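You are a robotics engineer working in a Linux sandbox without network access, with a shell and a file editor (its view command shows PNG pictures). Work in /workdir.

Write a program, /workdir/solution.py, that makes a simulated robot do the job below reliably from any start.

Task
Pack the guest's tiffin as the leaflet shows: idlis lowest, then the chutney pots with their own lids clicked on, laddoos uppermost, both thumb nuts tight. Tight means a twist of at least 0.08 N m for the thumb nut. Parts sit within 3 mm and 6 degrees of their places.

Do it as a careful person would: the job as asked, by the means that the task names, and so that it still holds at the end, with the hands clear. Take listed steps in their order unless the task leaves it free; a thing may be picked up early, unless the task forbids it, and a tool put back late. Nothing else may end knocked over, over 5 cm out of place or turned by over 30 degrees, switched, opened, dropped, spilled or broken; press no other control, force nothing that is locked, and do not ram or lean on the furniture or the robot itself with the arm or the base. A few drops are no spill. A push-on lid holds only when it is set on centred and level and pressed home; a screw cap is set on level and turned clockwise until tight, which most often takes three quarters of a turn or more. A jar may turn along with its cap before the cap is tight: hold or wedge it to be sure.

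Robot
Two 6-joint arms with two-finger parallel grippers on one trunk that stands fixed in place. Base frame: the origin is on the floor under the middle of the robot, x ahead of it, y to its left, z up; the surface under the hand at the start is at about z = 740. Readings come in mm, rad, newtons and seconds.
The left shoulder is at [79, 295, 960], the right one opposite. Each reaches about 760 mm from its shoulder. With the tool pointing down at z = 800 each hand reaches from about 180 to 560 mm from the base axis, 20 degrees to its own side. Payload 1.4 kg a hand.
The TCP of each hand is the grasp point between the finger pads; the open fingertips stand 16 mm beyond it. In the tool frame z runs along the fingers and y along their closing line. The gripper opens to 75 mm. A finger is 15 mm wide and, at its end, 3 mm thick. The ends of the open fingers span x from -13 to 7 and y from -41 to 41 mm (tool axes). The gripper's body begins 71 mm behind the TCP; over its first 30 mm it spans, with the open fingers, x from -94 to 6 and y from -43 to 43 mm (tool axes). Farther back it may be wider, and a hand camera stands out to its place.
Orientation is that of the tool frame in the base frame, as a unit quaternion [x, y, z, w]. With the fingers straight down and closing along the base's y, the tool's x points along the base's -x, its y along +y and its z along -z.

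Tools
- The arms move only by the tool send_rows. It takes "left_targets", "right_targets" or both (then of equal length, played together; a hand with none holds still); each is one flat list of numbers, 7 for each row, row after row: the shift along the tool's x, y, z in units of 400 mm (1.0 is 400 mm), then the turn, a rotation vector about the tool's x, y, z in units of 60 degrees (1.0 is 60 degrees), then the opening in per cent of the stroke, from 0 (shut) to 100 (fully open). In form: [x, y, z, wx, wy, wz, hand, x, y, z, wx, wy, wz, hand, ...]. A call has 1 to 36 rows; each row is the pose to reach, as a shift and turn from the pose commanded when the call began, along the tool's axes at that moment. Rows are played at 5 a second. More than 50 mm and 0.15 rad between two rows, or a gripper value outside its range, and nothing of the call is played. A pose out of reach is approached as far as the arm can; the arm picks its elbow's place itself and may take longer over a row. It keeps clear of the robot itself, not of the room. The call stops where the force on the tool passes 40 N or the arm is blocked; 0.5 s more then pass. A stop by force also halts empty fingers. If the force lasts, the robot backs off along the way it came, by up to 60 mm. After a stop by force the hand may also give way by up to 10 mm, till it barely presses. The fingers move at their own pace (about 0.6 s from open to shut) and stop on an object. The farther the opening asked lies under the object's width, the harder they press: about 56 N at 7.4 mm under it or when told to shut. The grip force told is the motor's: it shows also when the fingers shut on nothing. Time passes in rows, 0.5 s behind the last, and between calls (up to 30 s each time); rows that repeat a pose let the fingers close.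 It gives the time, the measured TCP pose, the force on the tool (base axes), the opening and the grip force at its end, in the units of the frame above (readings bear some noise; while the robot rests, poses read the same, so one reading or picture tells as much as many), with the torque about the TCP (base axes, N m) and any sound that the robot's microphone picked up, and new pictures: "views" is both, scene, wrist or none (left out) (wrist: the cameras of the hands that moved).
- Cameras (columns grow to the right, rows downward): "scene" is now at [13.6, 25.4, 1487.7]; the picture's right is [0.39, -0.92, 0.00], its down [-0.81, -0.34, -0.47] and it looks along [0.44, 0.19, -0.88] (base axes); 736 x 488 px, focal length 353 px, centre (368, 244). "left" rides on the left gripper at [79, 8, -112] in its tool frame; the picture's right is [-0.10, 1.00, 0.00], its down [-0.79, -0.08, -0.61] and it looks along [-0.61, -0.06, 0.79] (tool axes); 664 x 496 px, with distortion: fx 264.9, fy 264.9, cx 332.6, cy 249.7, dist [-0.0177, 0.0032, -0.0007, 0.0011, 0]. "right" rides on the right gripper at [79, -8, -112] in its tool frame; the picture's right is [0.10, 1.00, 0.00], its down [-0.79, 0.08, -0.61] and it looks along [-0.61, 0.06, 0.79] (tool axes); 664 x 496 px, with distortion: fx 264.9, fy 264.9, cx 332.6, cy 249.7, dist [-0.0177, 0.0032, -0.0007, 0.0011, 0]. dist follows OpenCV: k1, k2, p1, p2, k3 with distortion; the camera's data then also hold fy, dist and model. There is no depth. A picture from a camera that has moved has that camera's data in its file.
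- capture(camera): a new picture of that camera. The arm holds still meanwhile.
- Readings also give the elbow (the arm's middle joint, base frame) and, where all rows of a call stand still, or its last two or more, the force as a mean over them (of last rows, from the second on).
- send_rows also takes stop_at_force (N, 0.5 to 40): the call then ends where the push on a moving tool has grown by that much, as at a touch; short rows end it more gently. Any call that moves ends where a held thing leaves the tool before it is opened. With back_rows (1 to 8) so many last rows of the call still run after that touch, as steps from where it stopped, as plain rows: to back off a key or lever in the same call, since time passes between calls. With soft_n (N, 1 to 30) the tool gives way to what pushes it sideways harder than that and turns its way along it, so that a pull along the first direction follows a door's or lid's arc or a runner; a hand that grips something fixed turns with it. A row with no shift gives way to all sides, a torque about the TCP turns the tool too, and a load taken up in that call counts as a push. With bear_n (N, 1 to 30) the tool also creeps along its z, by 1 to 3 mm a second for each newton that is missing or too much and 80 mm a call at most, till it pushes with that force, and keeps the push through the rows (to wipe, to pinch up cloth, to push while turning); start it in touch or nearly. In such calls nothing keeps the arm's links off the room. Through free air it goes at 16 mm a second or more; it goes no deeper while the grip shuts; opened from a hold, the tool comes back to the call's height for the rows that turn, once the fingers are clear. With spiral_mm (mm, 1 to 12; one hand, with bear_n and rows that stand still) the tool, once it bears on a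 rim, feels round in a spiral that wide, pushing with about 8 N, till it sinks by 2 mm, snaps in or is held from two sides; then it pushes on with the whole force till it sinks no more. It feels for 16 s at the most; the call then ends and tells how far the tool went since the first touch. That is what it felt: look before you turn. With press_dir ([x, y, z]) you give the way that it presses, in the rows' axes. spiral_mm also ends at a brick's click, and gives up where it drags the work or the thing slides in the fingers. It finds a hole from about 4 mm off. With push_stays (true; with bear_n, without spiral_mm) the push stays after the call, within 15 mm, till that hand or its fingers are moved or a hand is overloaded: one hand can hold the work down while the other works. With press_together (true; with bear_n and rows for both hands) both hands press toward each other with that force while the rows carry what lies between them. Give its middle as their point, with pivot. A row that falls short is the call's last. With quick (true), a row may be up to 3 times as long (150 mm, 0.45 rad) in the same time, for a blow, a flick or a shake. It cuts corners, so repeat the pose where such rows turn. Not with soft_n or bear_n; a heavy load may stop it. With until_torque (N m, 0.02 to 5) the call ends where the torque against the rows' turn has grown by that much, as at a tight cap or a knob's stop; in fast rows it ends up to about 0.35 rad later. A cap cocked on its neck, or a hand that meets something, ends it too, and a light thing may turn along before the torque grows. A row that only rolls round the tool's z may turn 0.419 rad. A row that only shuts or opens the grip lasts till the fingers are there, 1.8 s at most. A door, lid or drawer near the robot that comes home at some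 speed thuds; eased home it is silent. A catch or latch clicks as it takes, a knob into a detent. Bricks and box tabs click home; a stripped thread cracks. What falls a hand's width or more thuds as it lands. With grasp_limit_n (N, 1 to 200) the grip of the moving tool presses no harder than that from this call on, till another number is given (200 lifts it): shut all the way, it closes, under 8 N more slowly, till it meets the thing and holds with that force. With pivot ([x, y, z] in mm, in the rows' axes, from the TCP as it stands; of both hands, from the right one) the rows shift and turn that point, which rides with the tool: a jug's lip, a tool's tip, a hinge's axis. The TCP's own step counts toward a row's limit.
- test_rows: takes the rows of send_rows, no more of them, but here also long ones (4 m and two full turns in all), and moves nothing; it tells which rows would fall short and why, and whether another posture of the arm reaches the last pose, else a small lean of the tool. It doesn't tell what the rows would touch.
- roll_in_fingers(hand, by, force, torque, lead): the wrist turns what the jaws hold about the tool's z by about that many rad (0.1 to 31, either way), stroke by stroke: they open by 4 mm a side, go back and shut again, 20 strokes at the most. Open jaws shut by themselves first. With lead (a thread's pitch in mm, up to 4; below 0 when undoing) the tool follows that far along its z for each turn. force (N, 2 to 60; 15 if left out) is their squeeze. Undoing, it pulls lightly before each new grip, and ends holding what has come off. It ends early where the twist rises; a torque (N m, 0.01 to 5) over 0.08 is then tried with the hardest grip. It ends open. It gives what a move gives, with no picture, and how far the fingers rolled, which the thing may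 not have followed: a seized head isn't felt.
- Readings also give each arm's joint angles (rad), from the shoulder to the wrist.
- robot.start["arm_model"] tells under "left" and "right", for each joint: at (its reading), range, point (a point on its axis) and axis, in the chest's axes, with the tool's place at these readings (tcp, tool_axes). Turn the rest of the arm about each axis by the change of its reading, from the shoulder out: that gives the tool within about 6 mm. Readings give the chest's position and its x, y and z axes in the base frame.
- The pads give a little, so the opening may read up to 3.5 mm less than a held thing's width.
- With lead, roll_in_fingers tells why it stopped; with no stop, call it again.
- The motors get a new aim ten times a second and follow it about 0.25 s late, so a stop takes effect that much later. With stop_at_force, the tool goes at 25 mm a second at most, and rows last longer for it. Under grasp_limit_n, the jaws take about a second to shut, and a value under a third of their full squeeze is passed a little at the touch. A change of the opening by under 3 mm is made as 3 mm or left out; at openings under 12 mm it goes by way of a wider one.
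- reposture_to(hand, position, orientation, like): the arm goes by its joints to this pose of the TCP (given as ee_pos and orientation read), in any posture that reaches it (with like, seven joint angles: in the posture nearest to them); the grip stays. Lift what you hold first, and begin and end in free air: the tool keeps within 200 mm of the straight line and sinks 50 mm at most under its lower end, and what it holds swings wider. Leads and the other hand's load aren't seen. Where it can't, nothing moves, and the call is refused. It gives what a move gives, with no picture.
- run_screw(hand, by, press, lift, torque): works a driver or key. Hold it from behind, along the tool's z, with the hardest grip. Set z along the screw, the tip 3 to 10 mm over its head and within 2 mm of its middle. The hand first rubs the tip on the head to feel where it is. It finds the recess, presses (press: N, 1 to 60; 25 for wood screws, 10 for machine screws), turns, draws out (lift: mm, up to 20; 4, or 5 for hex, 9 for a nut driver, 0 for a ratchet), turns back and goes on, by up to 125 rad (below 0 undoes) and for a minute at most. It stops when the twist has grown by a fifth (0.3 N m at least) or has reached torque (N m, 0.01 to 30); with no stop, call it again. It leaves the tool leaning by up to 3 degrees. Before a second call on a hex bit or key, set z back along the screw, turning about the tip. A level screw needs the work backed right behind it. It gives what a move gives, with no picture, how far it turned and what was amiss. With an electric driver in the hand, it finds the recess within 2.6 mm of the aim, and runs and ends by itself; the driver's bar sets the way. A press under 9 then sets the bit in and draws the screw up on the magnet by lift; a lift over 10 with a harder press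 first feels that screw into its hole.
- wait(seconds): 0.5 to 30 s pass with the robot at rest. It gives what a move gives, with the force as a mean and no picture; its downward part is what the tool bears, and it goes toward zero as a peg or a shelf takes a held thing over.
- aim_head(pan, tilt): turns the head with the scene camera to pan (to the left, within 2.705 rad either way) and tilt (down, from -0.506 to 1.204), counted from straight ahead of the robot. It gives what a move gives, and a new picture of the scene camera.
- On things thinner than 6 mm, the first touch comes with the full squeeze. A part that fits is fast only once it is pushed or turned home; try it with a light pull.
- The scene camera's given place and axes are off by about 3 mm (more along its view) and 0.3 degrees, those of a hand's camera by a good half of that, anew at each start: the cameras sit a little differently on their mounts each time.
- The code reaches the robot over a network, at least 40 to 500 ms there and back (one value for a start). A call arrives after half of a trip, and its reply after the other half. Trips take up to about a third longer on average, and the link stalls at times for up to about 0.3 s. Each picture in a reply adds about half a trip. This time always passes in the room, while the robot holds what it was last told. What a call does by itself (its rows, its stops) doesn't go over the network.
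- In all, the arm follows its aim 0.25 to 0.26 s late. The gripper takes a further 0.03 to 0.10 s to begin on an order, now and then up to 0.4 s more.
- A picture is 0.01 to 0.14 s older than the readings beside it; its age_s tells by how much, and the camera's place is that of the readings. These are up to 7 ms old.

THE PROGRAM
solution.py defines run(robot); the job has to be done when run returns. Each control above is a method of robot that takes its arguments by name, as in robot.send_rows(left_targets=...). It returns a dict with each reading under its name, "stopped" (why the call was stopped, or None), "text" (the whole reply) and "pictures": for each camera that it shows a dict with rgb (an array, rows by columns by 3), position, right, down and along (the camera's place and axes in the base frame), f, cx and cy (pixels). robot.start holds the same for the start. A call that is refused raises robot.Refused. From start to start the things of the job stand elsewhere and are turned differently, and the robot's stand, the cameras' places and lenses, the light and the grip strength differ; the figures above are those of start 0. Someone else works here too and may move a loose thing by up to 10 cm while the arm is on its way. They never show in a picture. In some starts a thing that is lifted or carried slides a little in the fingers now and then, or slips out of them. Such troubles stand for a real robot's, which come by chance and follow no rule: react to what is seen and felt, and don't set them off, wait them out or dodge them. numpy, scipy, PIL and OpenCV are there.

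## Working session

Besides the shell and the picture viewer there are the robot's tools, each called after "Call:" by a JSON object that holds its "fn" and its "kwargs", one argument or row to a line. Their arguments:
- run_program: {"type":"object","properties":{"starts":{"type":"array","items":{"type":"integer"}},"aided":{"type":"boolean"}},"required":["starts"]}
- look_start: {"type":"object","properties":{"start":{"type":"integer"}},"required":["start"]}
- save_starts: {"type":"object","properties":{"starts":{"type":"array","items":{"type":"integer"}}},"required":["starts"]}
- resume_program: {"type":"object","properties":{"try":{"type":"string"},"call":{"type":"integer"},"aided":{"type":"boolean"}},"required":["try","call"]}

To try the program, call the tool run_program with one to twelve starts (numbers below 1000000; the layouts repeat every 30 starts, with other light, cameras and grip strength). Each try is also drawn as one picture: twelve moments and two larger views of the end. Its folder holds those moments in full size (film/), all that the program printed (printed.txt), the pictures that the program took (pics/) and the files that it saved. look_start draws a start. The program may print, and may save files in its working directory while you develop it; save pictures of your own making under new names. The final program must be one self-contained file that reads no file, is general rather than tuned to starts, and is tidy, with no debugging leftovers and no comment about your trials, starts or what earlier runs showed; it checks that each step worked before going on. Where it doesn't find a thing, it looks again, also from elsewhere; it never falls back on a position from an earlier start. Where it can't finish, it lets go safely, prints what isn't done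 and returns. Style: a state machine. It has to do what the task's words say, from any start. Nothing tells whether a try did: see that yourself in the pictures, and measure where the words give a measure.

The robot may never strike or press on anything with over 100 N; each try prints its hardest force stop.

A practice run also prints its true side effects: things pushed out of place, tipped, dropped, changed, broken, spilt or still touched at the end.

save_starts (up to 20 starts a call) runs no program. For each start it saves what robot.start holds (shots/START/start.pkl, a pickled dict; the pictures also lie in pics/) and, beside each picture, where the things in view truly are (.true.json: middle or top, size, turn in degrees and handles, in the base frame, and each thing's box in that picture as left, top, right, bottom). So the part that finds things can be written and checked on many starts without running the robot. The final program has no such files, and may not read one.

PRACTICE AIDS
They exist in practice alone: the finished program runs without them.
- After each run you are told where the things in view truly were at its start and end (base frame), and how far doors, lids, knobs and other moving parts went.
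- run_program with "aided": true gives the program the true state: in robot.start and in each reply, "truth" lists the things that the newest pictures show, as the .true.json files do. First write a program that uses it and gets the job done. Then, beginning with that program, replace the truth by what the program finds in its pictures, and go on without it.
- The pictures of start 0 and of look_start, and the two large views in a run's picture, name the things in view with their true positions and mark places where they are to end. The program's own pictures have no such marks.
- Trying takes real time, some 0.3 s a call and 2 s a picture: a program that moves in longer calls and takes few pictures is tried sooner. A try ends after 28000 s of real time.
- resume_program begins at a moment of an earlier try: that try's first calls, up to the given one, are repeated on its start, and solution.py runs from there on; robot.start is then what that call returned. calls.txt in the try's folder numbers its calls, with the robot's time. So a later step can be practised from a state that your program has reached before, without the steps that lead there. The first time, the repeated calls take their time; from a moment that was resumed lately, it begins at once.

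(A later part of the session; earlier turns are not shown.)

```bash
cd /workdir && cat src/01_geometry.py src/03_shapes.py
```

```text
"""Packs a three-tier tiffin carrier in the order of its leaflet.

The program is a state machine (see Job).  Every picture refines one estimate of
where the parts are and of how far the soft arms lie from their readings; every
move is planned against that estimate, and every step is checked before the next.
Lengths are in mm and angles in rad, in the robot's base frame.
"""
import functools
import itertools
from dataclasses import dataclass, replace

import cv2
import numpy as np
from scipy.spatial.transform import Rotation

# ------------------------------------------------------------------ geometry

DEG = np.pi / 180
UP = np.array([0.0, 0.0, 1.0])
TOOL_DOWN = np.diag([-1.0, 1.0, -1.0])
SIDES = ("left", "right")
TABLE_Z = 740.0


def skew(v):
    return np.array([[0, -v[2], v[1]], [v[2], 0, -v[0]], [-v[1], v[0], 0.0]])


def rot(v):
    return cv2.Rodrigues(np.asarray(v, float))[0]


def rotvec(R):
    return Rotation.from_matrix(R).as_rotvec()


def rot_z(angle):
    c, s = np.cos(angle), np.sin(angle)
    return np.array([[c, -s, 0], [s, c, 0], [0, 0, 1.0]])


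def pose(R, p):
    T = np.eye(4)
    T[:3, :3], T[:3, 3] = R, p
    return T


def inverse(T):
    return pose(T[:3, :3].T, -T[:3, :3].T @ T[:3, 3])


def carry(T, points):
    return np.asarray(points, float) @ T[:3, :3].T + T[:3, 3]


def shifted(T, shift):
    return pose(T[:3, :3], T[:3, 3] + shift)


def nudged(T, twist):
    """T turned about its own origin by twist[:3] and shifted by twist[3:], in the outer axes."""
    return pose(rot(twist[:3]) @ T[:3, :3], T[:3, 3] + twist[3:])


def twist_between(A, B):
    return np.r_[rotvec(B[:3, :3] @ A[:3, :3].T), B[:3, 3] - A[:3, 3]]


def blend(A, B, share):
    return nudged(A, share * twist_between(A, B))


def wrap(angle, period=2 * np.pi):
    return (angle + period / 2) % period - period / 2


def heading(angle):
    return np.array([np.cos(angle), np.sin(angle), 0.0])


def yaw_of(T):
    return np.arctan2(T[1, 0], T[0, 0])


def tilt_of(T):
    return np.arccos(np.clip(T[2, 2], -1, 1))


def norm(v):
    return np.linalg.norm(v, axis=-1)


def tool_axes(yaw, pitch=0.0):
    """Fingers down with the camera behind them, then pitched ahead about the closing line."""
    return rot_z(yaw) @ rot([0, -pitch, 0]) @ TOOL_DOWN


def lever(arm):
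    """Carries a twist over to a point at the end of a rigid arm."""
    A = np.eye(6)
    A[3:, :3] = -skew(arm)
    return A


def in_axes(T):
    """Turns a twist given in the axes of T into the outer axes."""
    return np.kron(np.eye(2), T[:3, :3])


class Chain:
    """Kinematics of one arm: a swivel, three parallel hinges and a wrist of two crossing axes."""

    MOVING = [0, 1, 3, 4, 5, 6]

    def __init__(self, start, side):
        model = start["arm_model"][side]
        chest = pose(np.array(start["chest axes"], float).T, start["chest position"])
        self.at = np.array(model["at"])[self.MOVING]
        self.limits = np.array(model["range"])[self.MOVING]
        self.points = carry(chest, np.array(model["point"])[self.MOVING])
        axes = np.array(model["axis"])[self.MOVING] @ chest[:3, :3].T
        self.axes = axes / norm(axes)[:, None]
        R = Rotation.from_matrix(np.array(model["tool_axes"]).T).as_matrix()
        self.tool = chest @ pose(R, model["tcp"])
        self.base = self.points[0]
        self.wrist = self.points[5] + self.axes[5] * (self.axes[5] @ (self.points[4] - self.points[5]))

    def frames(self, q):
        """The tool's pose, and a point on each joint's axis with its direction."""
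        R, p = np.eye(3), np.zeros(3)
        points, axes = np.empty((6, 3)), np.empty((6, 3))
        for j, turn in enumerate(q - self.at):
            points[j], axes[j] = R @ self.points[j] + p, R @ self.axes[j]
            R = R @ rot(self.axes[j] * turn)
            p = points[j] - R @ self.points[j]
        return pose(R, p) @ self.tool, points, axes

    def forward(self, q):
        return self.frames(q)[0]

    def angles(self, poses):
        """Swivel, shoulder, elbow, pitch, sweep and roll for tool poses, counted from arbitrary zeros."""
        moved = poses @ inverse(self.tool)
        R = moved[..., :3, :3]
        wrist = R @ self.wrist + moved[..., :3, 3] - self.base
        spindle, mark = R @ self.axes[5], R @ self.axes[4]
        swivel = np.arctan2(wrist[..., 1], wrist[..., 0])
        out = np.stack([np.cos(swivel), np.sin(swivel), 0 * swivel], axis=-1)
        across = np.cross(UP, out)
        sweep = np.cross(across, spindle)
        sweep /= norm(sweep)[..., None] + 1e-9

        def flat(v, along):
            return np.sum(v * along, axis=-1) + 1j * v[..., 2]

        rest = np.cross(self.axes[1], UP)
        shoulder, elbow, hinge, end, pointer = flat(np.array(
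            [*(self.points[1:4] - self.base), self.wrist - self.base, self.axes[4]]), rest)
        pitch = flat(sweep, out) / pointer
        span = flat(wrist, out) - pitch * (end - hinge) - shoulder
        upper, lower = abs(elbow - shoulder), abs(hinge - elbow)
        with np.errstate(invalid="ignore"):
            bend = np.arccos((abs(span) ** 2 - upper ** 2 - lower ** 2) / (2 * upper * lower))
        lift = np.angle(span) + np.arctan2(lower * np.sin(bend), upper + lower * np.cos(bend))
        roll = np.arctan2(np.sum(np.cross(sweep, mark) * spindle, axis=-1), np.sum(sweep * mark, axis=-1))
        return np.stack([swivel * self.axes[0, 2], -lift, bend, lift - bend - np.angle(pitch),
                         np.arccos(np.clip(np.sum(across * spindle, axis=-1), -1, 1)), roll], axis=-1)

    def solve(self, poses):
        """Joint angles for any array of tool poses; not a number where the arm is too short."""
        middle = self.limits.mean(axis=1)
        return middle + wrap(self.angles(poses) - self.angles(self.tool) + self.at - middle)

    def leeway(self, q):
        """How far joint angles stay from the ends of their ranges and from a stretched elbow."""
        room = np.minimum(q - self.limits[:, 0], self.limits[:, 1] - q).min(axis=-1)
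        bend = q[..., 2] - self.at[2] + self.angles(self.tool)[2]
        return np.nan_to_num(np.minimum(room, (bend - 0.25) / 2), nan=-1.0)


# ------------------------------------------------------------------ the parts
# A part's origin is the middle of its foot; its x axis runs through its holes.

ROD_X, ROD_RADIUS, ROD_TOP = 64.1, 3.0, 165.5
PLATE_RADIUS, PLATE_TOP = 54.7, 4.7
TIN_RADIUS, TIN_TOP, EAR_TOP = 52.3, 45.9, 37.5
EAR_RADIUS, HOLE_RADIUS = 9.4, 4.1
LID_TOP, KNOB_RADIUS, KNOB_TOP = 7.2, 11.0, 25.0
STRIP_TOP, GRIP_Z, GRIP_RADIUS = 4.0, 36.0, 7.0
# Heights at which a part comes to rest, above the foot of the one that bears it.
TIN_FLOOR, TIN_PITCH, LID_SEAT, CAP_SEAT = 4.0, 40.0, 40.5, 21.5
NUT_SINKS, LEAD = 4.2, 1.0      # onto its rod before the thread takes, and with each turn
TRAY_Z = TABLE_Z + 4.0


def arc(x, z, radius, start=0.0, stop=2 * np.pi, spacing=2.0, inward=False):
    """Points, outward normals and tangents (three columns each) of a level arc about (x, 0, z)."""
    count = max(3, int(abs(stop - start) * radius / spacing))
    angles = start + (stop - start) * (np.arange(count) + 0.5) / count
    out = np.c_[np.cos(angles), np.sin(angles), np.zeros(count)]
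    return np.c_[out * radius + [x, 0, z], -out if inward else out, np.cross(UP, out)]


def edges(corners, spacing, facing=UP):
    """The same for straight edges that have the part on their left when seen from `facing`."""
    rows = []
    for a, b in itertools.pairwise(np.array(corners, float)):
        count, along = max(2, int(norm(b - a) / spacing)), (b - a) / norm(b - a)
        points = a + np.outer((np.arange(count) + 0.5) / count, b - a)
        rows.append(np.c_[points, np.tile(np.r_[np.cross(along, facing), along], (count, 1))])
    return np.vstack(rows)


def both_ends(*pieces):
    half = np.vstack(pieces)
    return np.vstack([half, half * np.tile([-1, -1, 1], 3)])


def eared_disc(z, ear_z):
    return both_ends(arc(0, z, TIN_RADIUS, 13 * DEG, 167 * DEG, 4.0),
                     arc(ROD_X, ear_z, EAR_RADIUS, -110 * DEG, 110 * DEG),
                     arc(ROD_X, ear_z, HOLE_RADIUS, inward=True))


def turned(profile):
    """Points all over a solid of revolution, from (radius, height) pairs."""
    return np.vstack([arc(0, z, radius, spacing=radius / 8)[:, :3] for radius, z in profile])


def drum(radius, low, high, x=0.0, bore=-1e3, rounding=0.0):
    """An upright solid, hollow from `bore` in, of which the parts' bulk is made up."""
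    return x, bore, radius, low, high, rounding


def drum_pair(radius, low, high, x=ROD_X):
    return [drum(radius, low, high, x), drum(radius, low, high, -x)]


def skin_of(drums, margin=0.0):
    """Points all over the walls of such solids."""
    return np.vstack([arc(x, z, radius + margin, spacing=min(8.0, radius))[:, :3] for x, _, radius, low, high, _ in drums
                      for z in np.linspace(low, high, 2 + int((high - low) / 12))])


@dataclass(eq=False)
class Kind:
    name: str
    colour: str
    count: int = 1
    face: float = 0.0             # height at which its outline is looked for
    drums: list = None
    outline: np.ndarray = None    # flat parts: the top face's edge
    skin: np.ndarray = None       # round parts: points of the surface
    floor: float = TABLE_Z        # where its foot lies at first

    @property
    def radius(self):
        return max(abs(x) + radius for x, _, radius, *_ in self.drums)

    @property
    def height(self):
        return max(high for *_, high, _ in self.drums)

    def bulk(self):
        return skin_of(self.drums)

    def in_shade(self):
        """How it looks inside a tin, where an upright wall is too dark to show."""
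        *_, radius, _, top, rounding = self.drums[0]
        return self if rounding or self.skin is None else replace(self, outline=arc(0, top, radius, spacing=2.5))


FRAME = Kind("frame", "steel", 1, PLATE_TOP,
             [drum(PLATE_RADIUS, 0, PLATE_TOP), *drum_pair(13, 0, PLATE_TOP), *drum_pair(ROD_RADIUS, 0, ROD_TOP)],
             outline=both_ends(arc(0, PLATE_TOP, PLATE_RADIUS, 15 * DEG, 165 * DEG, 4.0),
                               edges([(x, y, PLATE_TOP) for x, y in ((57, -11.3), (74.6, -11.3), (74.6, 11.3), (57, 11.3))], 2.5)))
TIN = Kind("tin", "steel", 3, TIN_TOP,
           [drum(TIN_RADIUS, 0, TIN_TOP, bore=TIN_RADIUS - 3), *drum_pair(EAR_RADIUS, EAR_TOP - 3, EAR_TOP)],
           outline=eared_disc(TIN_TOP, EAR_TOP))
LID = Kind("lid", "steel", 1, LID_TOP,
           [drum(TIN_RADIUS, 0, LID_TOP), drum(KNOB_RADIUS, 0, KNOB_TOP), *drum_pair(EAR_RADIUS, 0, LID_TOP)],
           outline=eared_disc(LID_TOP, LID_TOP))
HANDLE = Kind("handle", "steel", 1, STRIP_TOP,
              [*(drum(GRIP_RADIUS, 0, GRIP_Z + GRIP_RADIUS, x) for x in range(-16, 17, 8)),
               *drum_pair(4, 0, GRIP_Z + 3, 26), *drum_pair(4, 0, GRIP_Z, 32),
               *(drum(12, 0, STRIP_TOP, x) for x in range(-65, 66, 13))],
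              outline=both_ends(edges([(x, y, STRIP_TOP) for x, y in ((-75, -11), (75, -11), (75, 11))], 3.0),
                                arc(ROD_X, STRIP_TOP, 3.8, inward=True)))
IDLI = Kind("idli", "white", 3, 10.0, [drum(20, 0, 20, rounding=9)], floor=TRAY_Z,
            skin=turned([(5 + 15 * np.cos(a), 10 + 10 * np.sin(a)) for a in np.arange(-60, 76, 15) * DEG]))
LADDOO = Kind("laddoo", "orange", 4, 17.0, [drum(16.5, 0, 31, rounding=12)], floor=TRAY_Z,
              skin=turned([(15.8 * np.cos(a), 15.2 + 16 * np.sin(a)) for a in np.arange(-4, 76, 13) * DEG]))
NUT = Kind("thumb nut", "brass", 2, 7.0, [drum(12, 0, 12)], skin=turned([(11.3, 1.4), (11.5, 11.5)]))
POTS = [Kind(name, colour, 1, 15.0, [drum(18, 0, 28)], skin=turned([(17.2, 1.4), (18.0, 28)]))
        for name, colour in (("green pot", "olive"), ("red pot", "salmon"))]
CAPS = [Kind(colour + " pot lid", colour, 1, 6.0, [drum(20, 0, 10)], skin=turned([(20.0, 0), (20.0, 10)]))
        for colour in ("green", "red")]
KINDS = [FRAME, TIN, LID, HANDLE, IDLI, LADDOO, NUT, *POTS, *CAPS]

# ------------------------------------------------------------------ the hand (tool axes)

STROKE, FINGER_X, FINGER_END = 75.0, 6.3, 15.6
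SHUT_TIP = np.array([1.0, 0.0, FINGER_END])
GRIPPER_MIDDLE = np.array([-35.0, 0.0, -100.0])
# Sections through a finger: z, x of its back edge, thickness.
FINGER = np.array([[FINGER_END, -4.7, 2.6], [0, -19, 5.5], [-11, -29, 7.6], [-20, -37.5, 11],
                   [-36, -54, 17], [-47, -90, 22], [-62, -92, 22]])
# Boxes of the gripper's body, its motor, the wrist, the camera and its stalk: low and high corner.
HAND_BOXES = np.array([[[-94, -44.5, -101], [6, 44.5, -62]], [[-74, -30, -160], [-14, 30, -101]],
                       [[-84, -40, -280], [2, 40, -160]], [[62, -29, -130], [98, 29, -94]],
                       [[-14, -19, -124], [62, 19, -108]]], float)
PALM, FOREARM_RADIUS = np.array([[-92, -44.5, -62], [6, 44.5, -49]], float), 42.0
# The outline that the wrist camera sees of a fully open finger.
FINGER_OUTLINE = edges([(-37.5, 38.7, -20.7), (-28.6, 38.1, -10.6), (-19.1, 37.5, 0.1), (-12.1, 37.3, 7.3),
                        (-4.7, 37.3, 15.5), (5.6, 37.3, 15.5), (6.3, 39.8, 15.6), (6.1, 41.3, 8.3),
                        (6.1, 42.8, -0.1), (6.2, 44.8, -11.2), (6.4, 48.3, -20.5)], 2.5, np.array([-0.6, 0.25, 0.76]))
FINGERS = Kind("fingers", "dark", outline=np.vstack([FINGER_OUTLINE, FINGER_OUTLINE * np.tile([1, -1, 1], 3)]))


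def finger_section(z, width):
    """Corners of the cut at z through the finger on the +y side."""
    back, thickness = (np.interp(-z, -FINGER[:, 0], column) for column in FINGER.T[1:])
    return np.array([[back, width / 2, z], [FINGER_X, width / 2, z],
                     [FINGER_X, width / 2 + thickness, z], [back, width / 2 + thickness, z]])


def along_loop(corners, spacing):
    return edges([*corners, corners[0]], spacing)[:, :3]


@functools.cache
def hand_points(width):
    """Points all over the hand, closest together at the fingertips."""
    cuts = [finger_section(z, width) for z in (FINGER_END, 11, 6, 0, -6, -12, -19, -26, -33, -40, -47, -55)]
    finger = np.vstack([*cuts, *(along_loop(cut, 8.0) for cut in cuts)])
    points = [finger, finger * [1, -1, 1]]
    for (low, high), spacing in zip(HAND_BOXES, (9, 12, 25, 9, 10)):
        grid = np.stack(np.meshgrid(*(np.linspace(a, b, int((b - a) / spacing) + 2) for a, b in zip(low, high))), -1)
        points.append(grid[np.any((grid == low) | (grid == high), axis=-1)])
    return np.vstack(points)


class Shape:
    """An arm's bulk: its hand at one opening, and what that holds."""

    def __init__(self, hand, width, load=None):
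        self.chain, self.width = hand.chain, width
        self.points = hand_points(round(width))
        if load is not None:
            self.points = np.vstack([self.points, carry(load.local, load.kind.bulk)])

    def distance(self, tool, points):
        """The least distance of points in the room from the solid hand and forearm."""
        local = carry(inverse(tool), points)
        x, y, z = local.T
        back, thickness = (np.interp(-z, -FINGER[:, 0], column) for column in FINGER.T[1:])
        y = np.abs(y) - self.width / 2
        finger = np.maximum([back - x, -y, z - FINGER_END], [x - FINGER_X, y - thickness, FINGER[-1, 0] - z]).T
        beyond = np.array([finger] + [np.maximum(low - local, local - high) for low, high in (*HAND_BOXES, PALM)])
        least = (norm(np.maximum(beyond, 0)) + np.minimum(beyond.max(axis=-1), 0)).min()
        if tool[2, 3] - 240 * tool[2, 2] < points[:, 2].max() + 90 and np.isfinite(q := self.chain.solve(tool)).all():
            elbow, wrist = self.chain.frames(q)[1][2:4]
            least = min(least, norm(points - np.linspace(elbow, wrist, 12)[:, None]).min() - FOREARM_RADIUS)
        return least
```

```bash
cd /workdir && cat src/04_vision.py src/05_belief.py
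```

```text
# ------------------------------------------------------------------ pictures

# For each colour: its hue (blueness + j greenness, relative to the table) and how far that may be off.
HUES = {"table": (0j, 0.06), "tray": (0.2 + 0.57j, 0.13), "steel": (0.29 - 0.03j, 0.11), "white": (0.14 - 0.02j, 0.07),
        "orange": (-1.02 + 0.13j, 0.1), "brass": (-0.6 + 0.17j, 0.09), "salmon": (-0.66 - 0.25j, 0.07),
        "red": (-0.85 - 0.52j, 0.09), "olive": (-0.03 + 0.43j, 0.09), "green": (0.3 + 0.6j, 0.09)}
# The weights of red, green and blue that make its edges stand out, and that of an edge of any sort.
EDGES = {"dark": (-0.1, -0.1, -0.1, 0), "steel": (-1, 0, 1, 0.1), "white": (0, 0, 0, 0.3),
         "orange": (0.4, 0, -0.4, 0.1), "brass": (0.5, 0, -0.5, 0.1),
         "salmon": (0.6, -0.6, 0, 0.18), "red": (0.6, -0.6, 0, 0.18),
         "olive": (-0.35, 0.7, -0.35, 0.18), "green": (-0.35, 0.7, -0.35, 0.18)}


def sample(image, uv):
    """Bilinear values of an image at points of any array shape."""
    flat = np.asarray(uv, np.float32).reshape(-1, 2)
    padded = np.resize(flat, (-(-len(flat) // 512), 512, 2))
    values = cv2.remap(image, padded, None, cv2.INTER_LINEAR, borderMode=cv2.BORDER_REPLICATE)
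    return values.reshape(-1, *image.shape[2:])[:len(flat)].reshape(uv.shape[:-1] + image.shape[2:])


def step_up(values, low, high):
    return np.clip((values - low) / (high - low), 0, 1)


class Picture:
    """One picture with its lens, its colours relative to the table's, and what the hand hides."""

    def __init__(self, data, white=None):
        self.rgb = np.asarray(data["rgb"], np.float32)
        self.focal = np.array([data["f"], data.get("fy", data["f"])], float)
        self.middle = np.array([data["cx"], data["cy"]], float)
        self.lens = np.array(data.get("dist", np.zeros(5)), float)
        axes = Rotation.from_matrix(np.c_[data["right"], data["down"], data["along"]])
        self.given = pose(axes.as_matrix(), data["position"])
        self.size = np.array(self.rgb.shape[1::-1])
        self.hidden = np.zeros(self.rgb.shape[:2], np.uint8)
        self.white = self.table_colour() if white is None else white
        self.colours = cv2.GaussianBlur(self.rgb, (0, 0), 0.7) / self.white.astype(np.float32)
        self.light = self.colours.mean(axis=2)

    def project(self, points):
        """Pixels of points given in the camera's axes."""
        depth = np.maximum(points[..., 2], 0.3 * norm(points))
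        x, y = points[..., 0] / depth, points[..., 1] / depth
        k1, k2, p1, p2, k3 = self.lens
        r2 = x * x + y * y
        gain = 1 + r2 * (k1 + r2 * (k2 + r2 * k3))
        bent = np.stack([x * gain + 2 * p1 * x * y + p2 * (r2 + 2 * x * x),
                         y * gain + 2 * p2 * x * y + p1 * (r2 + 2 * y * y)], axis=-1)
        return bent * self.focal + self.middle

    def shows(self, uv):
        inside = np.all((uv > 3) & (uv < self.size - 4), axis=-1)
        return inside & (sample(self.hidden, uv) == 0)

    def hide(self, points, margin=4):
        """Marks the convex body around these points (camera axes) as hiding what is behind it."""
        hull = cv2.convexHull(np.round(self.project(points)).astype(np.int32))
        cv2.fillConvexPoly(self.hidden, hull, 255)
        cv2.polylines(self.hidden, [hull], True, 255, 2 * margin + 1)

    def hide_hand(self, tool, width):
        """Marks what the hand hides, given the tool's pose in the camera's axes."""
        for upper, lower in itertools.pairwise(FINGER[:, 0]):
            for side in (1, -1):
                slab = np.vstack([finger_section(upper, width), finger_section(lower, width)])
                self.hide(carry(tool, slab * [1, side, 1]), 2)
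        self.hide(carry(tool, list(itertools.product(*HAND_BOXES[0].T))))

    def table_colour(self):
        """The commonest colour where the table must be, scaled so that the table's light is 100."""
        x, y = np.meshgrid(np.arange(300, 700, 8.0), np.arange(-450, 550, 8.0))
        uv = self.project(carry(inverse(self.given), np.c_[x.ravel(), y.ravel(), np.full(x.size, TABLE_Z)]))
        seen = sample(cv2.GaussianBlur(self.rgb, (0, 0), 1.5), uv[self.shows(uv)])
        seen = seen[(seen.mean(axis=1) > 45) & (seen.max(axis=1) < 250)]
        hues = seen / seen.mean(axis=1, keepdims=True)
        hue, light = np.array([1.02, 1.03, 0.95]), 100.0
        for reach in (0.12, 0.08, 0.05, 0.04, 0.04):
            near = norm(hues - hue) < reach
            if near.sum() > 20:
                hue, light = np.median(hues[near], axis=0), np.median(seen[near].mean(axis=1))
        return hue * light / 100


def contrast(colour, inside, outside):
    """How well a part of this colour shows where its edge runs between these two."""
    *weights, plain = EDGES[colour]
    return np.maximum((inside - outside) @ np.array(weights, np.float32), plain * norm(inside - outside))


def likeness(colours, colour):
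    """How far colours (relative to the table's) belong to a class, from 0 to 1."""
    r, g, b = np.moveaxis(colours, -1, 0)
    light = (r + g + b) / 3 + 3
    if colour == "dark":
        return step_up(light, 62, 48) * step_up(b - r, -6, 0)
    hue, (own, tolerance) = ((b - r) + 1j * (g - (r + b) / 2)) / light, HUES[colour]
    if abs(own) < 0.4:
        return step_up(np.abs(hue - own), 2 * tolerance, tolerance) * step_up(light, *((40, 60) if own else (8, 20)))
    off = (hue - own) * abs(own) / own      # sheen pales a strong colour more than it shifts it
    return step_up(np.hypot(0.4 * off.real, off.imag), 2 * tolerance, tolerance) * step_up(light, 8, 20)


def silhouette(picture, skin, placed):
    """Points of a convex body's edge as seen (part axes), their pixels and the outward normals there."""
    uv = picture.project(carry(placed, skin))
    corners = cv2.convexHull(uv.astype(np.float32), returnPoints=False)[:, 0]
    corners = np.r_[corners, corners[0]]
    length = np.r_[0, np.cumsum(norm(np.diff(uv[corners], axis=0)))]
    stations = np.linspace(0, length[-1], 48, endpoint=False)
    points = np.stack([np.interp(stations, length, column) for column in skin[corners].T], axis=1)
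    uv = picture.project(carry(placed, points))
    across = (np.roll(uv, -1, axis=0) - np.roll(uv, 1, axis=0))[:, ::-1] * [1, -1]
    across *= (np.sign(np.sum(across * (uv - uv.mean(axis=0)), axis=1)) / (norm(across) + 1e-9))[:, None]
    return points, uv, across


def contour(picture, kind, placed):
    """The same for any part: a flat one is known by the outline of its top face."""
    if kind.outline is None:
        return silhouette(picture, kind.skin, placed)
    points, normals, along = np.hsplit(kind.outline, 3)
    uv, ahead, out = (picture.project(carry(placed, p)) for p in (points, points + 0.2 * along, points + 0.2 * normals))
    across = (ahead - uv)[:, ::-1] * [1, -1]
    across *= (np.sign(np.sum(across * (out - uv), axis=1)) / (norm(across) + 1e-9))[:, None]
    return points, uv, across


def find_edges(picture, colour, uv, normals, reach):
    """For each contour point, the offset along its normal at which the colour ends, and if it is clear."""
    offsets = np.arange(-reach - 1, reach + 1.1, 0.5)
    line = uv[:, None] + offsets[:, None] * normals[:, None]
    aside = normals[:, None, ::-1] * [1, -1]
    profile = sum(sample(picture.colours, line + k * aside) for k in (-1, 0, 1)) / 3
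    drop = contrast(colour, profile[:, :-2], profile[:, 2:])
    offsets = offsets[1:-1]
    peaks = (drop[:, 1:-1] >= drop[:, :-2]) & (drop[:, 1:-1] >= drop[:, 2:])
    best = 1 + np.argmax(peaks * drop[:, 1:-1] * np.exp(-0.5 * (offsets[1:-1] / reach) ** 2), axis=1)
    rows = np.arange(len(uv))
    before, top, after = drop[rows, best - 1], drop[rows, best], drop[rows, best + 1]
    found = offsets[best] + 0.25 * np.clip((after - before) / (2 * top - before - after + 1e-6), -1, 1)
    return found, peaks[rows, best - 1] & (top > 0.6 + 0.02 * sample(picture.light, uv))


@dataclass
class Sighting:
    """A part's pose in a camera's axes.  For a twist t away from it the misfit is root @ t - pull."""
    kind: Kind
    placed: np.ndarray
    root: np.ndarray
    pull: np.ndarray
    seen: float         # share of the contour that was in view
    support: float      # share of that which the picture bears out
    fill: float         # how well the colour inside suits
    scatter: float      # px


def in_view(picture, kind, placed, visible):
    """The part of a contour that a picture shows, and what share that is."""
    points, uv, normals = contour(picture, kind, placed)
    shown = picture.shows(uv) & picture.shows(uv + 3 * normals)
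    if visible is not None:
        shown &= visible(carry(placed, points))
    return points[shown], uv[shown], normals[shown], shown.mean()


def seek(picture, contours, origin, slack, tries=300):
    """The twist about `origin`, of covariance `slack`, that lays contours best on the edges of their colours.

    Each contour is a colour, points in the camera's axes and their normals in the picture.
    """
    chance = np.random.default_rng(0)
    firmness, middle, scatter = np.linalg.inv(slack), np.zeros(6), slack
    for count in (3 * tries, tries, tries, tries, tries):
        twists = np.vstack([middle, chance.multivariate_normal(middle, scatter, count, method="eigh")])
        turns = Rotation.from_rotvec(twists[:, :3]).as_matrix().transpose(0, 2, 1)
        drops = []
        for colour, points, normals in contours:
            uv = picture.project((points - origin) @ turns + origin + twists[:, None, 3:])
            span = np.clip(0.3 * norm(uv.std(axis=0)).mean(), 1.5, 5.0) * normals
            drop = contrast(colour, sample(picture.colours, uv - span), sample(picture.colours, uv + span))
            drops.append(np.clip(drop / (sample(picture.light, uv) + 20), -0.12, 0.12) * picture.shows(uv))
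        score = np.hstack(drops).mean(axis=1) / 0.12 - 0.006 * np.sum(twists @ firmness * twists, axis=1)
        best = twists[np.argsort(-score)[:12]]
        middle, scatter = best[0], (best - best[0]).T @ (best - best[0]) / 12 + 0.1 * scatter
    return middle


def fit(picture, kind, guess, slack, visible=None):
    """Fits a part's contour to a picture, starting from its pose `guess` in the camera's axes.

    slack is the covariance of that guess as a twist; visible tells which points nothing hides.
    """
    if guess[2, 3] < 40:
        return None
    points, uv, normals, seen = in_view(picture, kind, guess, visible)
    if len(points) < 12:
        return None
    some = slice(None, None, 1 + len(points) // 50)
    start = seek(picture, [(kind.colour, carry(guess, points[some]), normals[some])], guess[:3, 3], slack, 150)
    placed, firmness = nudged(guess, start), np.linalg.inv(slack)
    for window, tolerance in ((4, 3.0), (3, 2.0), (2, 1.4), (2, 1.2)):
        points, uv, normals, seen = in_view(picture, kind, placed, visible)
        if len(points) < 12:
            return None
        offsets, clear = find_edges(picture, kind.colour, uv, normals, window)
        at = carry(placed, points)
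        slopes = np.stack([np.sum((picture.project(at + 0.1 * e) - uv) * normals, axis=1) / 0.1
                           for e in np.eye(3)], axis=1)
        turns = np.cross(at - placed[:3, 3], slopes)
        if kind.skin is not None:
            turns -= np.outer(turns @ placed[:3, 2], placed[:3, 2])
        J = np.c_[turns, slopes, np.ones(len(at))]
        prior = np.pad(firmness, (0, 1))
        prior[6, 6] = 1 / 0.3 ** 2
        back = np.r_[twist_between(placed, guess), 0]
        step = np.zeros(7)
        for limit in (2 * tolerance, 1.4 * tolerance, tolerance):
            weights = clear * np.clip(1 - ((offsets - J @ step) / limit) ** 2, 0, 1) ** 2 / 0.5 ** 2
            step = np.linalg.solve(J.T @ (J * weights[:, None]) + prior, J.T @ (weights * offsets) + prior @ back)
        placed = nudged(placed, step[:6])
    misfit = offsets - J[:, :6] @ step[:6] - np.clip(step[6], -0.5, 0.5)
    good = clear & (np.abs(misfit) < 0.9)
    if good.sum() < 10:
        return None
    # Errors that all points share (blur, a slightly wrong model) bound what a contour can tell.
    shared = np.c_[0.3 * J[:, 6], 0.15 * normals, 0.5 * DEG * J[:, :3], 0.15 * J[:, 3:6]]
    root_weights = np.sqrt(weights)[:, None]
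    A, B = np.c_[J[:, :6], offsets - J[:, :6] @ step[:6]] * root_weights, shared * root_weights
    normal = A.T @ A - A.T @ B @ np.linalg.solve(B.T @ B + np.eye(B.shape[1]), B.T @ A)
    values, vectors = np.linalg.eigh(normal[:6, :6])
    keep = values > 1e-3
    root = (vectors[:, keep] * np.sqrt(values[keep])).T
    pull = vectors[:, keep].T @ normal[:6, 6] / np.sqrt(values[keep])
    fill = likeness(sample(picture.colours, uv - 2 * normals), kind.colour).mean()
    return Sighting(kind, placed, root, pull, seen, good.mean(), fill, np.sqrt(np.mean(misfit[good] ** 2)))


# The table's plan, in square cells.
CELL = 2.5
PLAN = np.dstack(np.meshgrid(np.arange(140, 860, CELL), np.arange(-600, 820, CELL), indexing="ij"))


def cells(xy):
    """Column and row in the plan."""
    return (xy - PLAN[0, 0])[..., ::-1] / CELL


def plan_view(picture, lens, z):
    """The picture's colours laid out on a level plane, and where that is in view."""
    uv = picture.project(carry(inverse(lens), np.dstack([PLAN, np.full(PLAN.shape[:2], z)])))
    return sample(picture.colours, uv), picture.shows(uv)


def square(size):
    return np.ones((2 * int(size / CELL / 2) + 1,) * 2, np.uint8)


def footprint(kind, placed, xy, margin=0.0):
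    """Which of these places a part covers, seen from above."""
    return np.any([norm(xy - carry(placed, [x, 0, 0])[:2]) < radius + margin for x, _, radius, *_ in kind.drums], axis=0)


@functools.cache
def stencil(kind, yaw):
    """Weighs the inside of a part's edge against its surroundings."""
    span = CELL * np.arange(-int(kind.radius / CELL) - 7, int(kind.radius / CELL) + 8)
    xy, placed = np.dstack(np.meshgrid(span, span, indexing="ij")), pose(rot_z(yaw), np.zeros(3))
    inner, outer = (footprint(kind, placed, xy, high) & ~footprint(kind, placed, xy, low)
                    for low, high in ((-12, -1.5), (4, 11)))
    return (inner / inner.sum() - outer / outer.sum()).astype(np.float32)


def candidates(picture, lens, kind):
    """Poses on the table at which a picture looks like a kind of part, best first."""
    colours, shown = plan_view(picture, lens, kind.floor + kind.face)
    like = np.where(shown, likeness(colours, kind.colour), 0.25).astype(np.float32)
    yaws = np.arange(0, 180, 10) * DEG if kind.skin is None else [0.0]
    scores = np.array([cv2.filter2D(like, -1, stencil(kind, yaw)) for yaw in yaws])
    best = scores.max(axis=0) * shown
    for _ in range(kind.count + 5):
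        at = np.unravel_index(np.argmax(best), best.shape)
        if best[at] < 0.35:
            return
        yield pose(rot_z(yaws[np.argmax(scores[:, at[0], at[1]])]), [*PLAN[at], kind.floor])
        cv2.circle(best, (int(at[1]), int(at[0])), int((15 + kind.radius) / CELL), 0, -1)


def lies_free(picture, kind, placed):
    """How far a part at this pose has table or tray all round it, from 0 to 1."""
    _, uv, normals = silhouette(picture, kind.skin if kind.outline is None else kind.outline[:, :3], placed)
    ring = uv + (2 + 5 * picture.focal[0] / placed[2, 3]) * normals
    around = sample(picture.colours, ring)
    ground = np.max([likeness(around, "table"), likeness(around, "tray"), 0.7 * likeness(around, "dark")], axis=0)
    return np.where(picture.shows(ring), ground * (1 - likeness(around, kind.colour)), 0.6).mean()


def merit(picture, sighting):
    """How sure it is, from 0 to 1, that a sighting shows a loose part of its kind."""
    kind, placed = sighting.kind, sighting.placed
    sure = sighting.support * step_up(sighting.fill, 0.1, 0.6) * step_up(lies_free(picture, kind, placed), 0.35, 0.7)
    if kind in (FRAME, LID):
        points = np.vstack([arc(0, kind.face + 2, radius, spacing=radius / 2)[:, :3] for radius in (4, 40)])
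        middle, rest = np.split(sample(picture.light, picture.project(carry(placed, points))), 2)
        knob = step_up(np.median(middle) / (np.median(rest) + 1), 0.9, 0.7)
        sure *= min(1.0, 1.15 * knob) if kind is LID else 1 - knob
    return sure * step_up(sighting.seen, 0.45, 0.8)
# ------------------------------------------------------------------ estimation

class Belief:
    """A Kalman filter's joint covariance.  The estimates themselves live in their owners."""

    def __init__(self):
        self.P = np.zeros((0, 0))
        self.owners = []

    def enrol(self, owner, sigmas):
        start = len(self.P)
        owner.slot = slice(start, start + len(sigmas))
        self.P = np.pad(self.P, (0, len(sigmas)))
        self.owners.append(owner)
        self.loosen(owner, sigmas)

    def loosen(self, owner, sigmas):
        self.P[owner.slot, owner.slot] += np.diag(np.square(sigmas))

    def fade(self, owner, kept, sigmas):
        """Keeps only a share of what is known about an error that wanders."""
        self.P[owner.slot] *= kept
        self.P[:, owner.slot] *= kept
        self.loosen(owner, np.sqrt(1 - kept ** 2) * np.asarray(sigmas))

    def redefine(self, owner, slopes):
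        """Makes an owner's error the given linear function of all errors."""
        self.P[owner.slot] = slopes @ self.P
        self.P[:, owner.slot] = self.P @ slopes.T

    def surprises(self, measures):
        """For each measure (slopes, misfit), how badly it agrees with the belief and all the others."""
        H, misfit = np.vstack([m[0] for m in measures]), np.concatenate([m[1] for m in measures])
        weight = np.linalg.inv(H @ self.P @ H.T + np.eye(len(H)))
        pull, ends = weight @ misfit, np.cumsum([0] + [len(m[1]) for m in measures])
        return [pull[a:b] @ np.linalg.solve(weight[a:b, a:b], pull[a:b]) for a, b in zip(ends, ends[1:])]

    def update(self, measure):
        """Takes in a measurement of unit noise; measure() gives its slopes and misfit as things stand."""
        taken = np.zeros(len(self.P))
        for _ in range(3):
            H, misfit = measure()
            gain = np.linalg.solve(H @ self.P @ H.T + np.eye(len(H)), H @ self.P).T
            step = gain @ (misfit + H @ taken) - taken
            for owner in self.owners:
                owner.correct(step[owner.slot])
            taken += step
            if np.abs(step).max() < 0.5:
                break
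        self.P -= gain @ H @ self.P
        self.P = (self.P + self.P.T) / 2


def spread(tilt, yaw, side, height):
    """Standard deviations of a twist, from degrees and mm."""
    return np.array([tilt * DEG, tilt * DEG, yaw * DEG, side, side, height])


class Body:
    """A rigid body whose pose on its parent (or in the room) is uncertain."""

    def __init__(self, belief, parent, local, sigmas):
        self.belief, self.parent, self.local = belief, parent, local
        belief.enrol(self, sigmas)

    def correct(self, step):
        self.local = nudged(self.local, step)

    def pose(self):
        return self.local if self.parent is None else self.parent.pose() @ self.local

    def slopes(self):
        """How this body's twist in the room depends on all errors."""
        if self.parent is None:
            J, axes = np.zeros((6, len(self.belief.P))), np.eye(6)
        else:
            above = self.parent.pose()
            J, axes = lever(above[:3, :3] @ self.local[:3, 3]) @ self.parent.slopes(), in_axes(above)
        J[:, self.slot] += axes
        return J

    def seen_from(self, other):
        """This body's pose in the axes of another, and the slopes of that."""
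        mine = self.pose()
        if other is None:
            return mine, self.slopes()
        theirs = other.pose()
        J = self.slopes() - lever(mine[:3, 3] - theirs[:3, 3]) @ other.slopes()
        return inverse(theirs) @ mine, in_axes(theirs).T @ J

    def doubt(self, other=None):
        """Standard deviations of this body's twist in the axes of another."""
        J = self.seen_from(other)[1]
        return np.sqrt(np.sum(J @ self.belief.P * J, axis=1))

    def pass_to(self, parent, sigmas):
        """Rides on another parent from now on; the change may have shifted it."""
        self.local, J = self.seen_from(parent)
        self.parent = parent
        self.belief.redefine(self, J)
        self.belief.loosen(self, sigmas)

    def reset(self, parent, local, sigmas):
        self.parent, self.local = parent, local
        self.belief.fade(self, 0.0, sigmas)

    def loosen(self, sigmas, pivot):
        """Allows for a turn about a point (parent's axes), and for a shift."""
        root = lever(self.local[:3, 3] - pivot) * sigmas
        self.belief.P[self.slot, self.slot] += root @ root.T


class Linkage:
    """Tells where an arm's tool truly is: its joints are off their zeros, sag and have play.

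    The errors are six joint offsets, the sag of three joints, the swivel's play, and the base's lean and shift.
    """

    PLAY = 0.12 * DEG
    WRIST_LEVER = 250.0     # the readings make up for most of the way that the wrist strays
    USUAL = np.r_[np.array([0, 0, 0, 0, 0, 0, 0.38, 0.95, 0, 0.1, 0, -0.7]) * DEG, 0, 0, 1]
    SIGMAS = np.r_[np.array([0.35, 0.4, 0.4, 2.8, 2.1, 2.4, 0.12, 0.3, 0.4, 0.03, 0.2, 0.4]) * DEG, 3.5, 4.0, 2.0]

    def __init__(self, belief, chain):
        self.belief, self.chain = belief, chain
        self.errors = self.USUAL
        self.q, self.reading, self.flank, self.memo = chain.at, chain.tool, 0.0, None
        belief.enrol(self, self.SIGMAS)

    def correct(self, step):
        self.errors, self.memo = self.errors + step, None

    def read(self, q, reading):
        swing = self.chain.angles(reading)[0] - self.chain.angles(self.reading)[0]
        self.flank = np.clip(self.flank - swing / self.PLAY, -1, 1)
        self.q, self.reading, self.memo = q, reading, None

    def bent(self, q, reading):
        """The true pose for a reading, and how its twist depends on the errors."""
        nominal, points, axes = self.chain.frames(q)
        loads = np.sum(np.cross(carry(nominal, GRIPPER_MIDDLE) - points, -UP) * axes, axis=1) / 300
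        at_joints, at_base = np.zeros((2, 6, len(self.errors)))
        at_joints[:, :10] = np.c_[np.eye(6), np.diag(loads)[:, [1, 3, 4]], np.eye(6)[0] * self.flank]
        at_base[[0, 1, 3, 4, 5], 10:] = np.eye(5)
        at_joints[0, 4], at_base[3, 3] = 0.28, self.WRIST_LEVER
        true, points, axes = self.chain.frames(q + at_joints @ self.errors)
        true, base = true @ inverse(nominal) @ reading, pose(np.eye(3), self.chain.base)
        turning = np.c_[axes, np.cross(axes, true[:3, 3] - points)].T
        J = turning @ at_joints + lever(true[:3, 3] - self.chain.base) @ at_base
        return nudged(base, at_base @ self.errors) @ inverse(base) @ true, J

    def postures(self, poses):
        """For any array of true poses, the joint angles as they truly are and as they will read."""
        moved = np.array(poses)
        moved[..., :3, 3] -= self.errors[12:] + [self.WRIST_LEVER * self.errors[3], 0, 0]
        return np.array([self.chain.solve(poses), self.chain.solve(moved) - self.errors[:6]])

    def straying(self, poses):
        """How far the elbow is off its reading there; this grows as the arm stretches out."""
        true, read = self.postures(poses)[..., 2]
        return np.nan_to_num(true - read, nan=0.4)

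    def reading_for(self, true):
        """What the arm must read for its tool to be truly at this pose."""
        reading = true
        for _ in range(3):
            q = self.chain.solve(reading)
            if np.isnan(q).any():
                break
            reading = reading @ inverse(self.bent(q, reading)[0]) @ true
        return reading

    def pose(self):
        self.memo = self.memo or self.bent(self.q, self.reading)
        return self.memo[0]

    def slopes(self):
        self.pose()
        J = np.zeros((6, len(self.belief.P)))
        J[:, self.slot] = self.memo[1]
        return J
```

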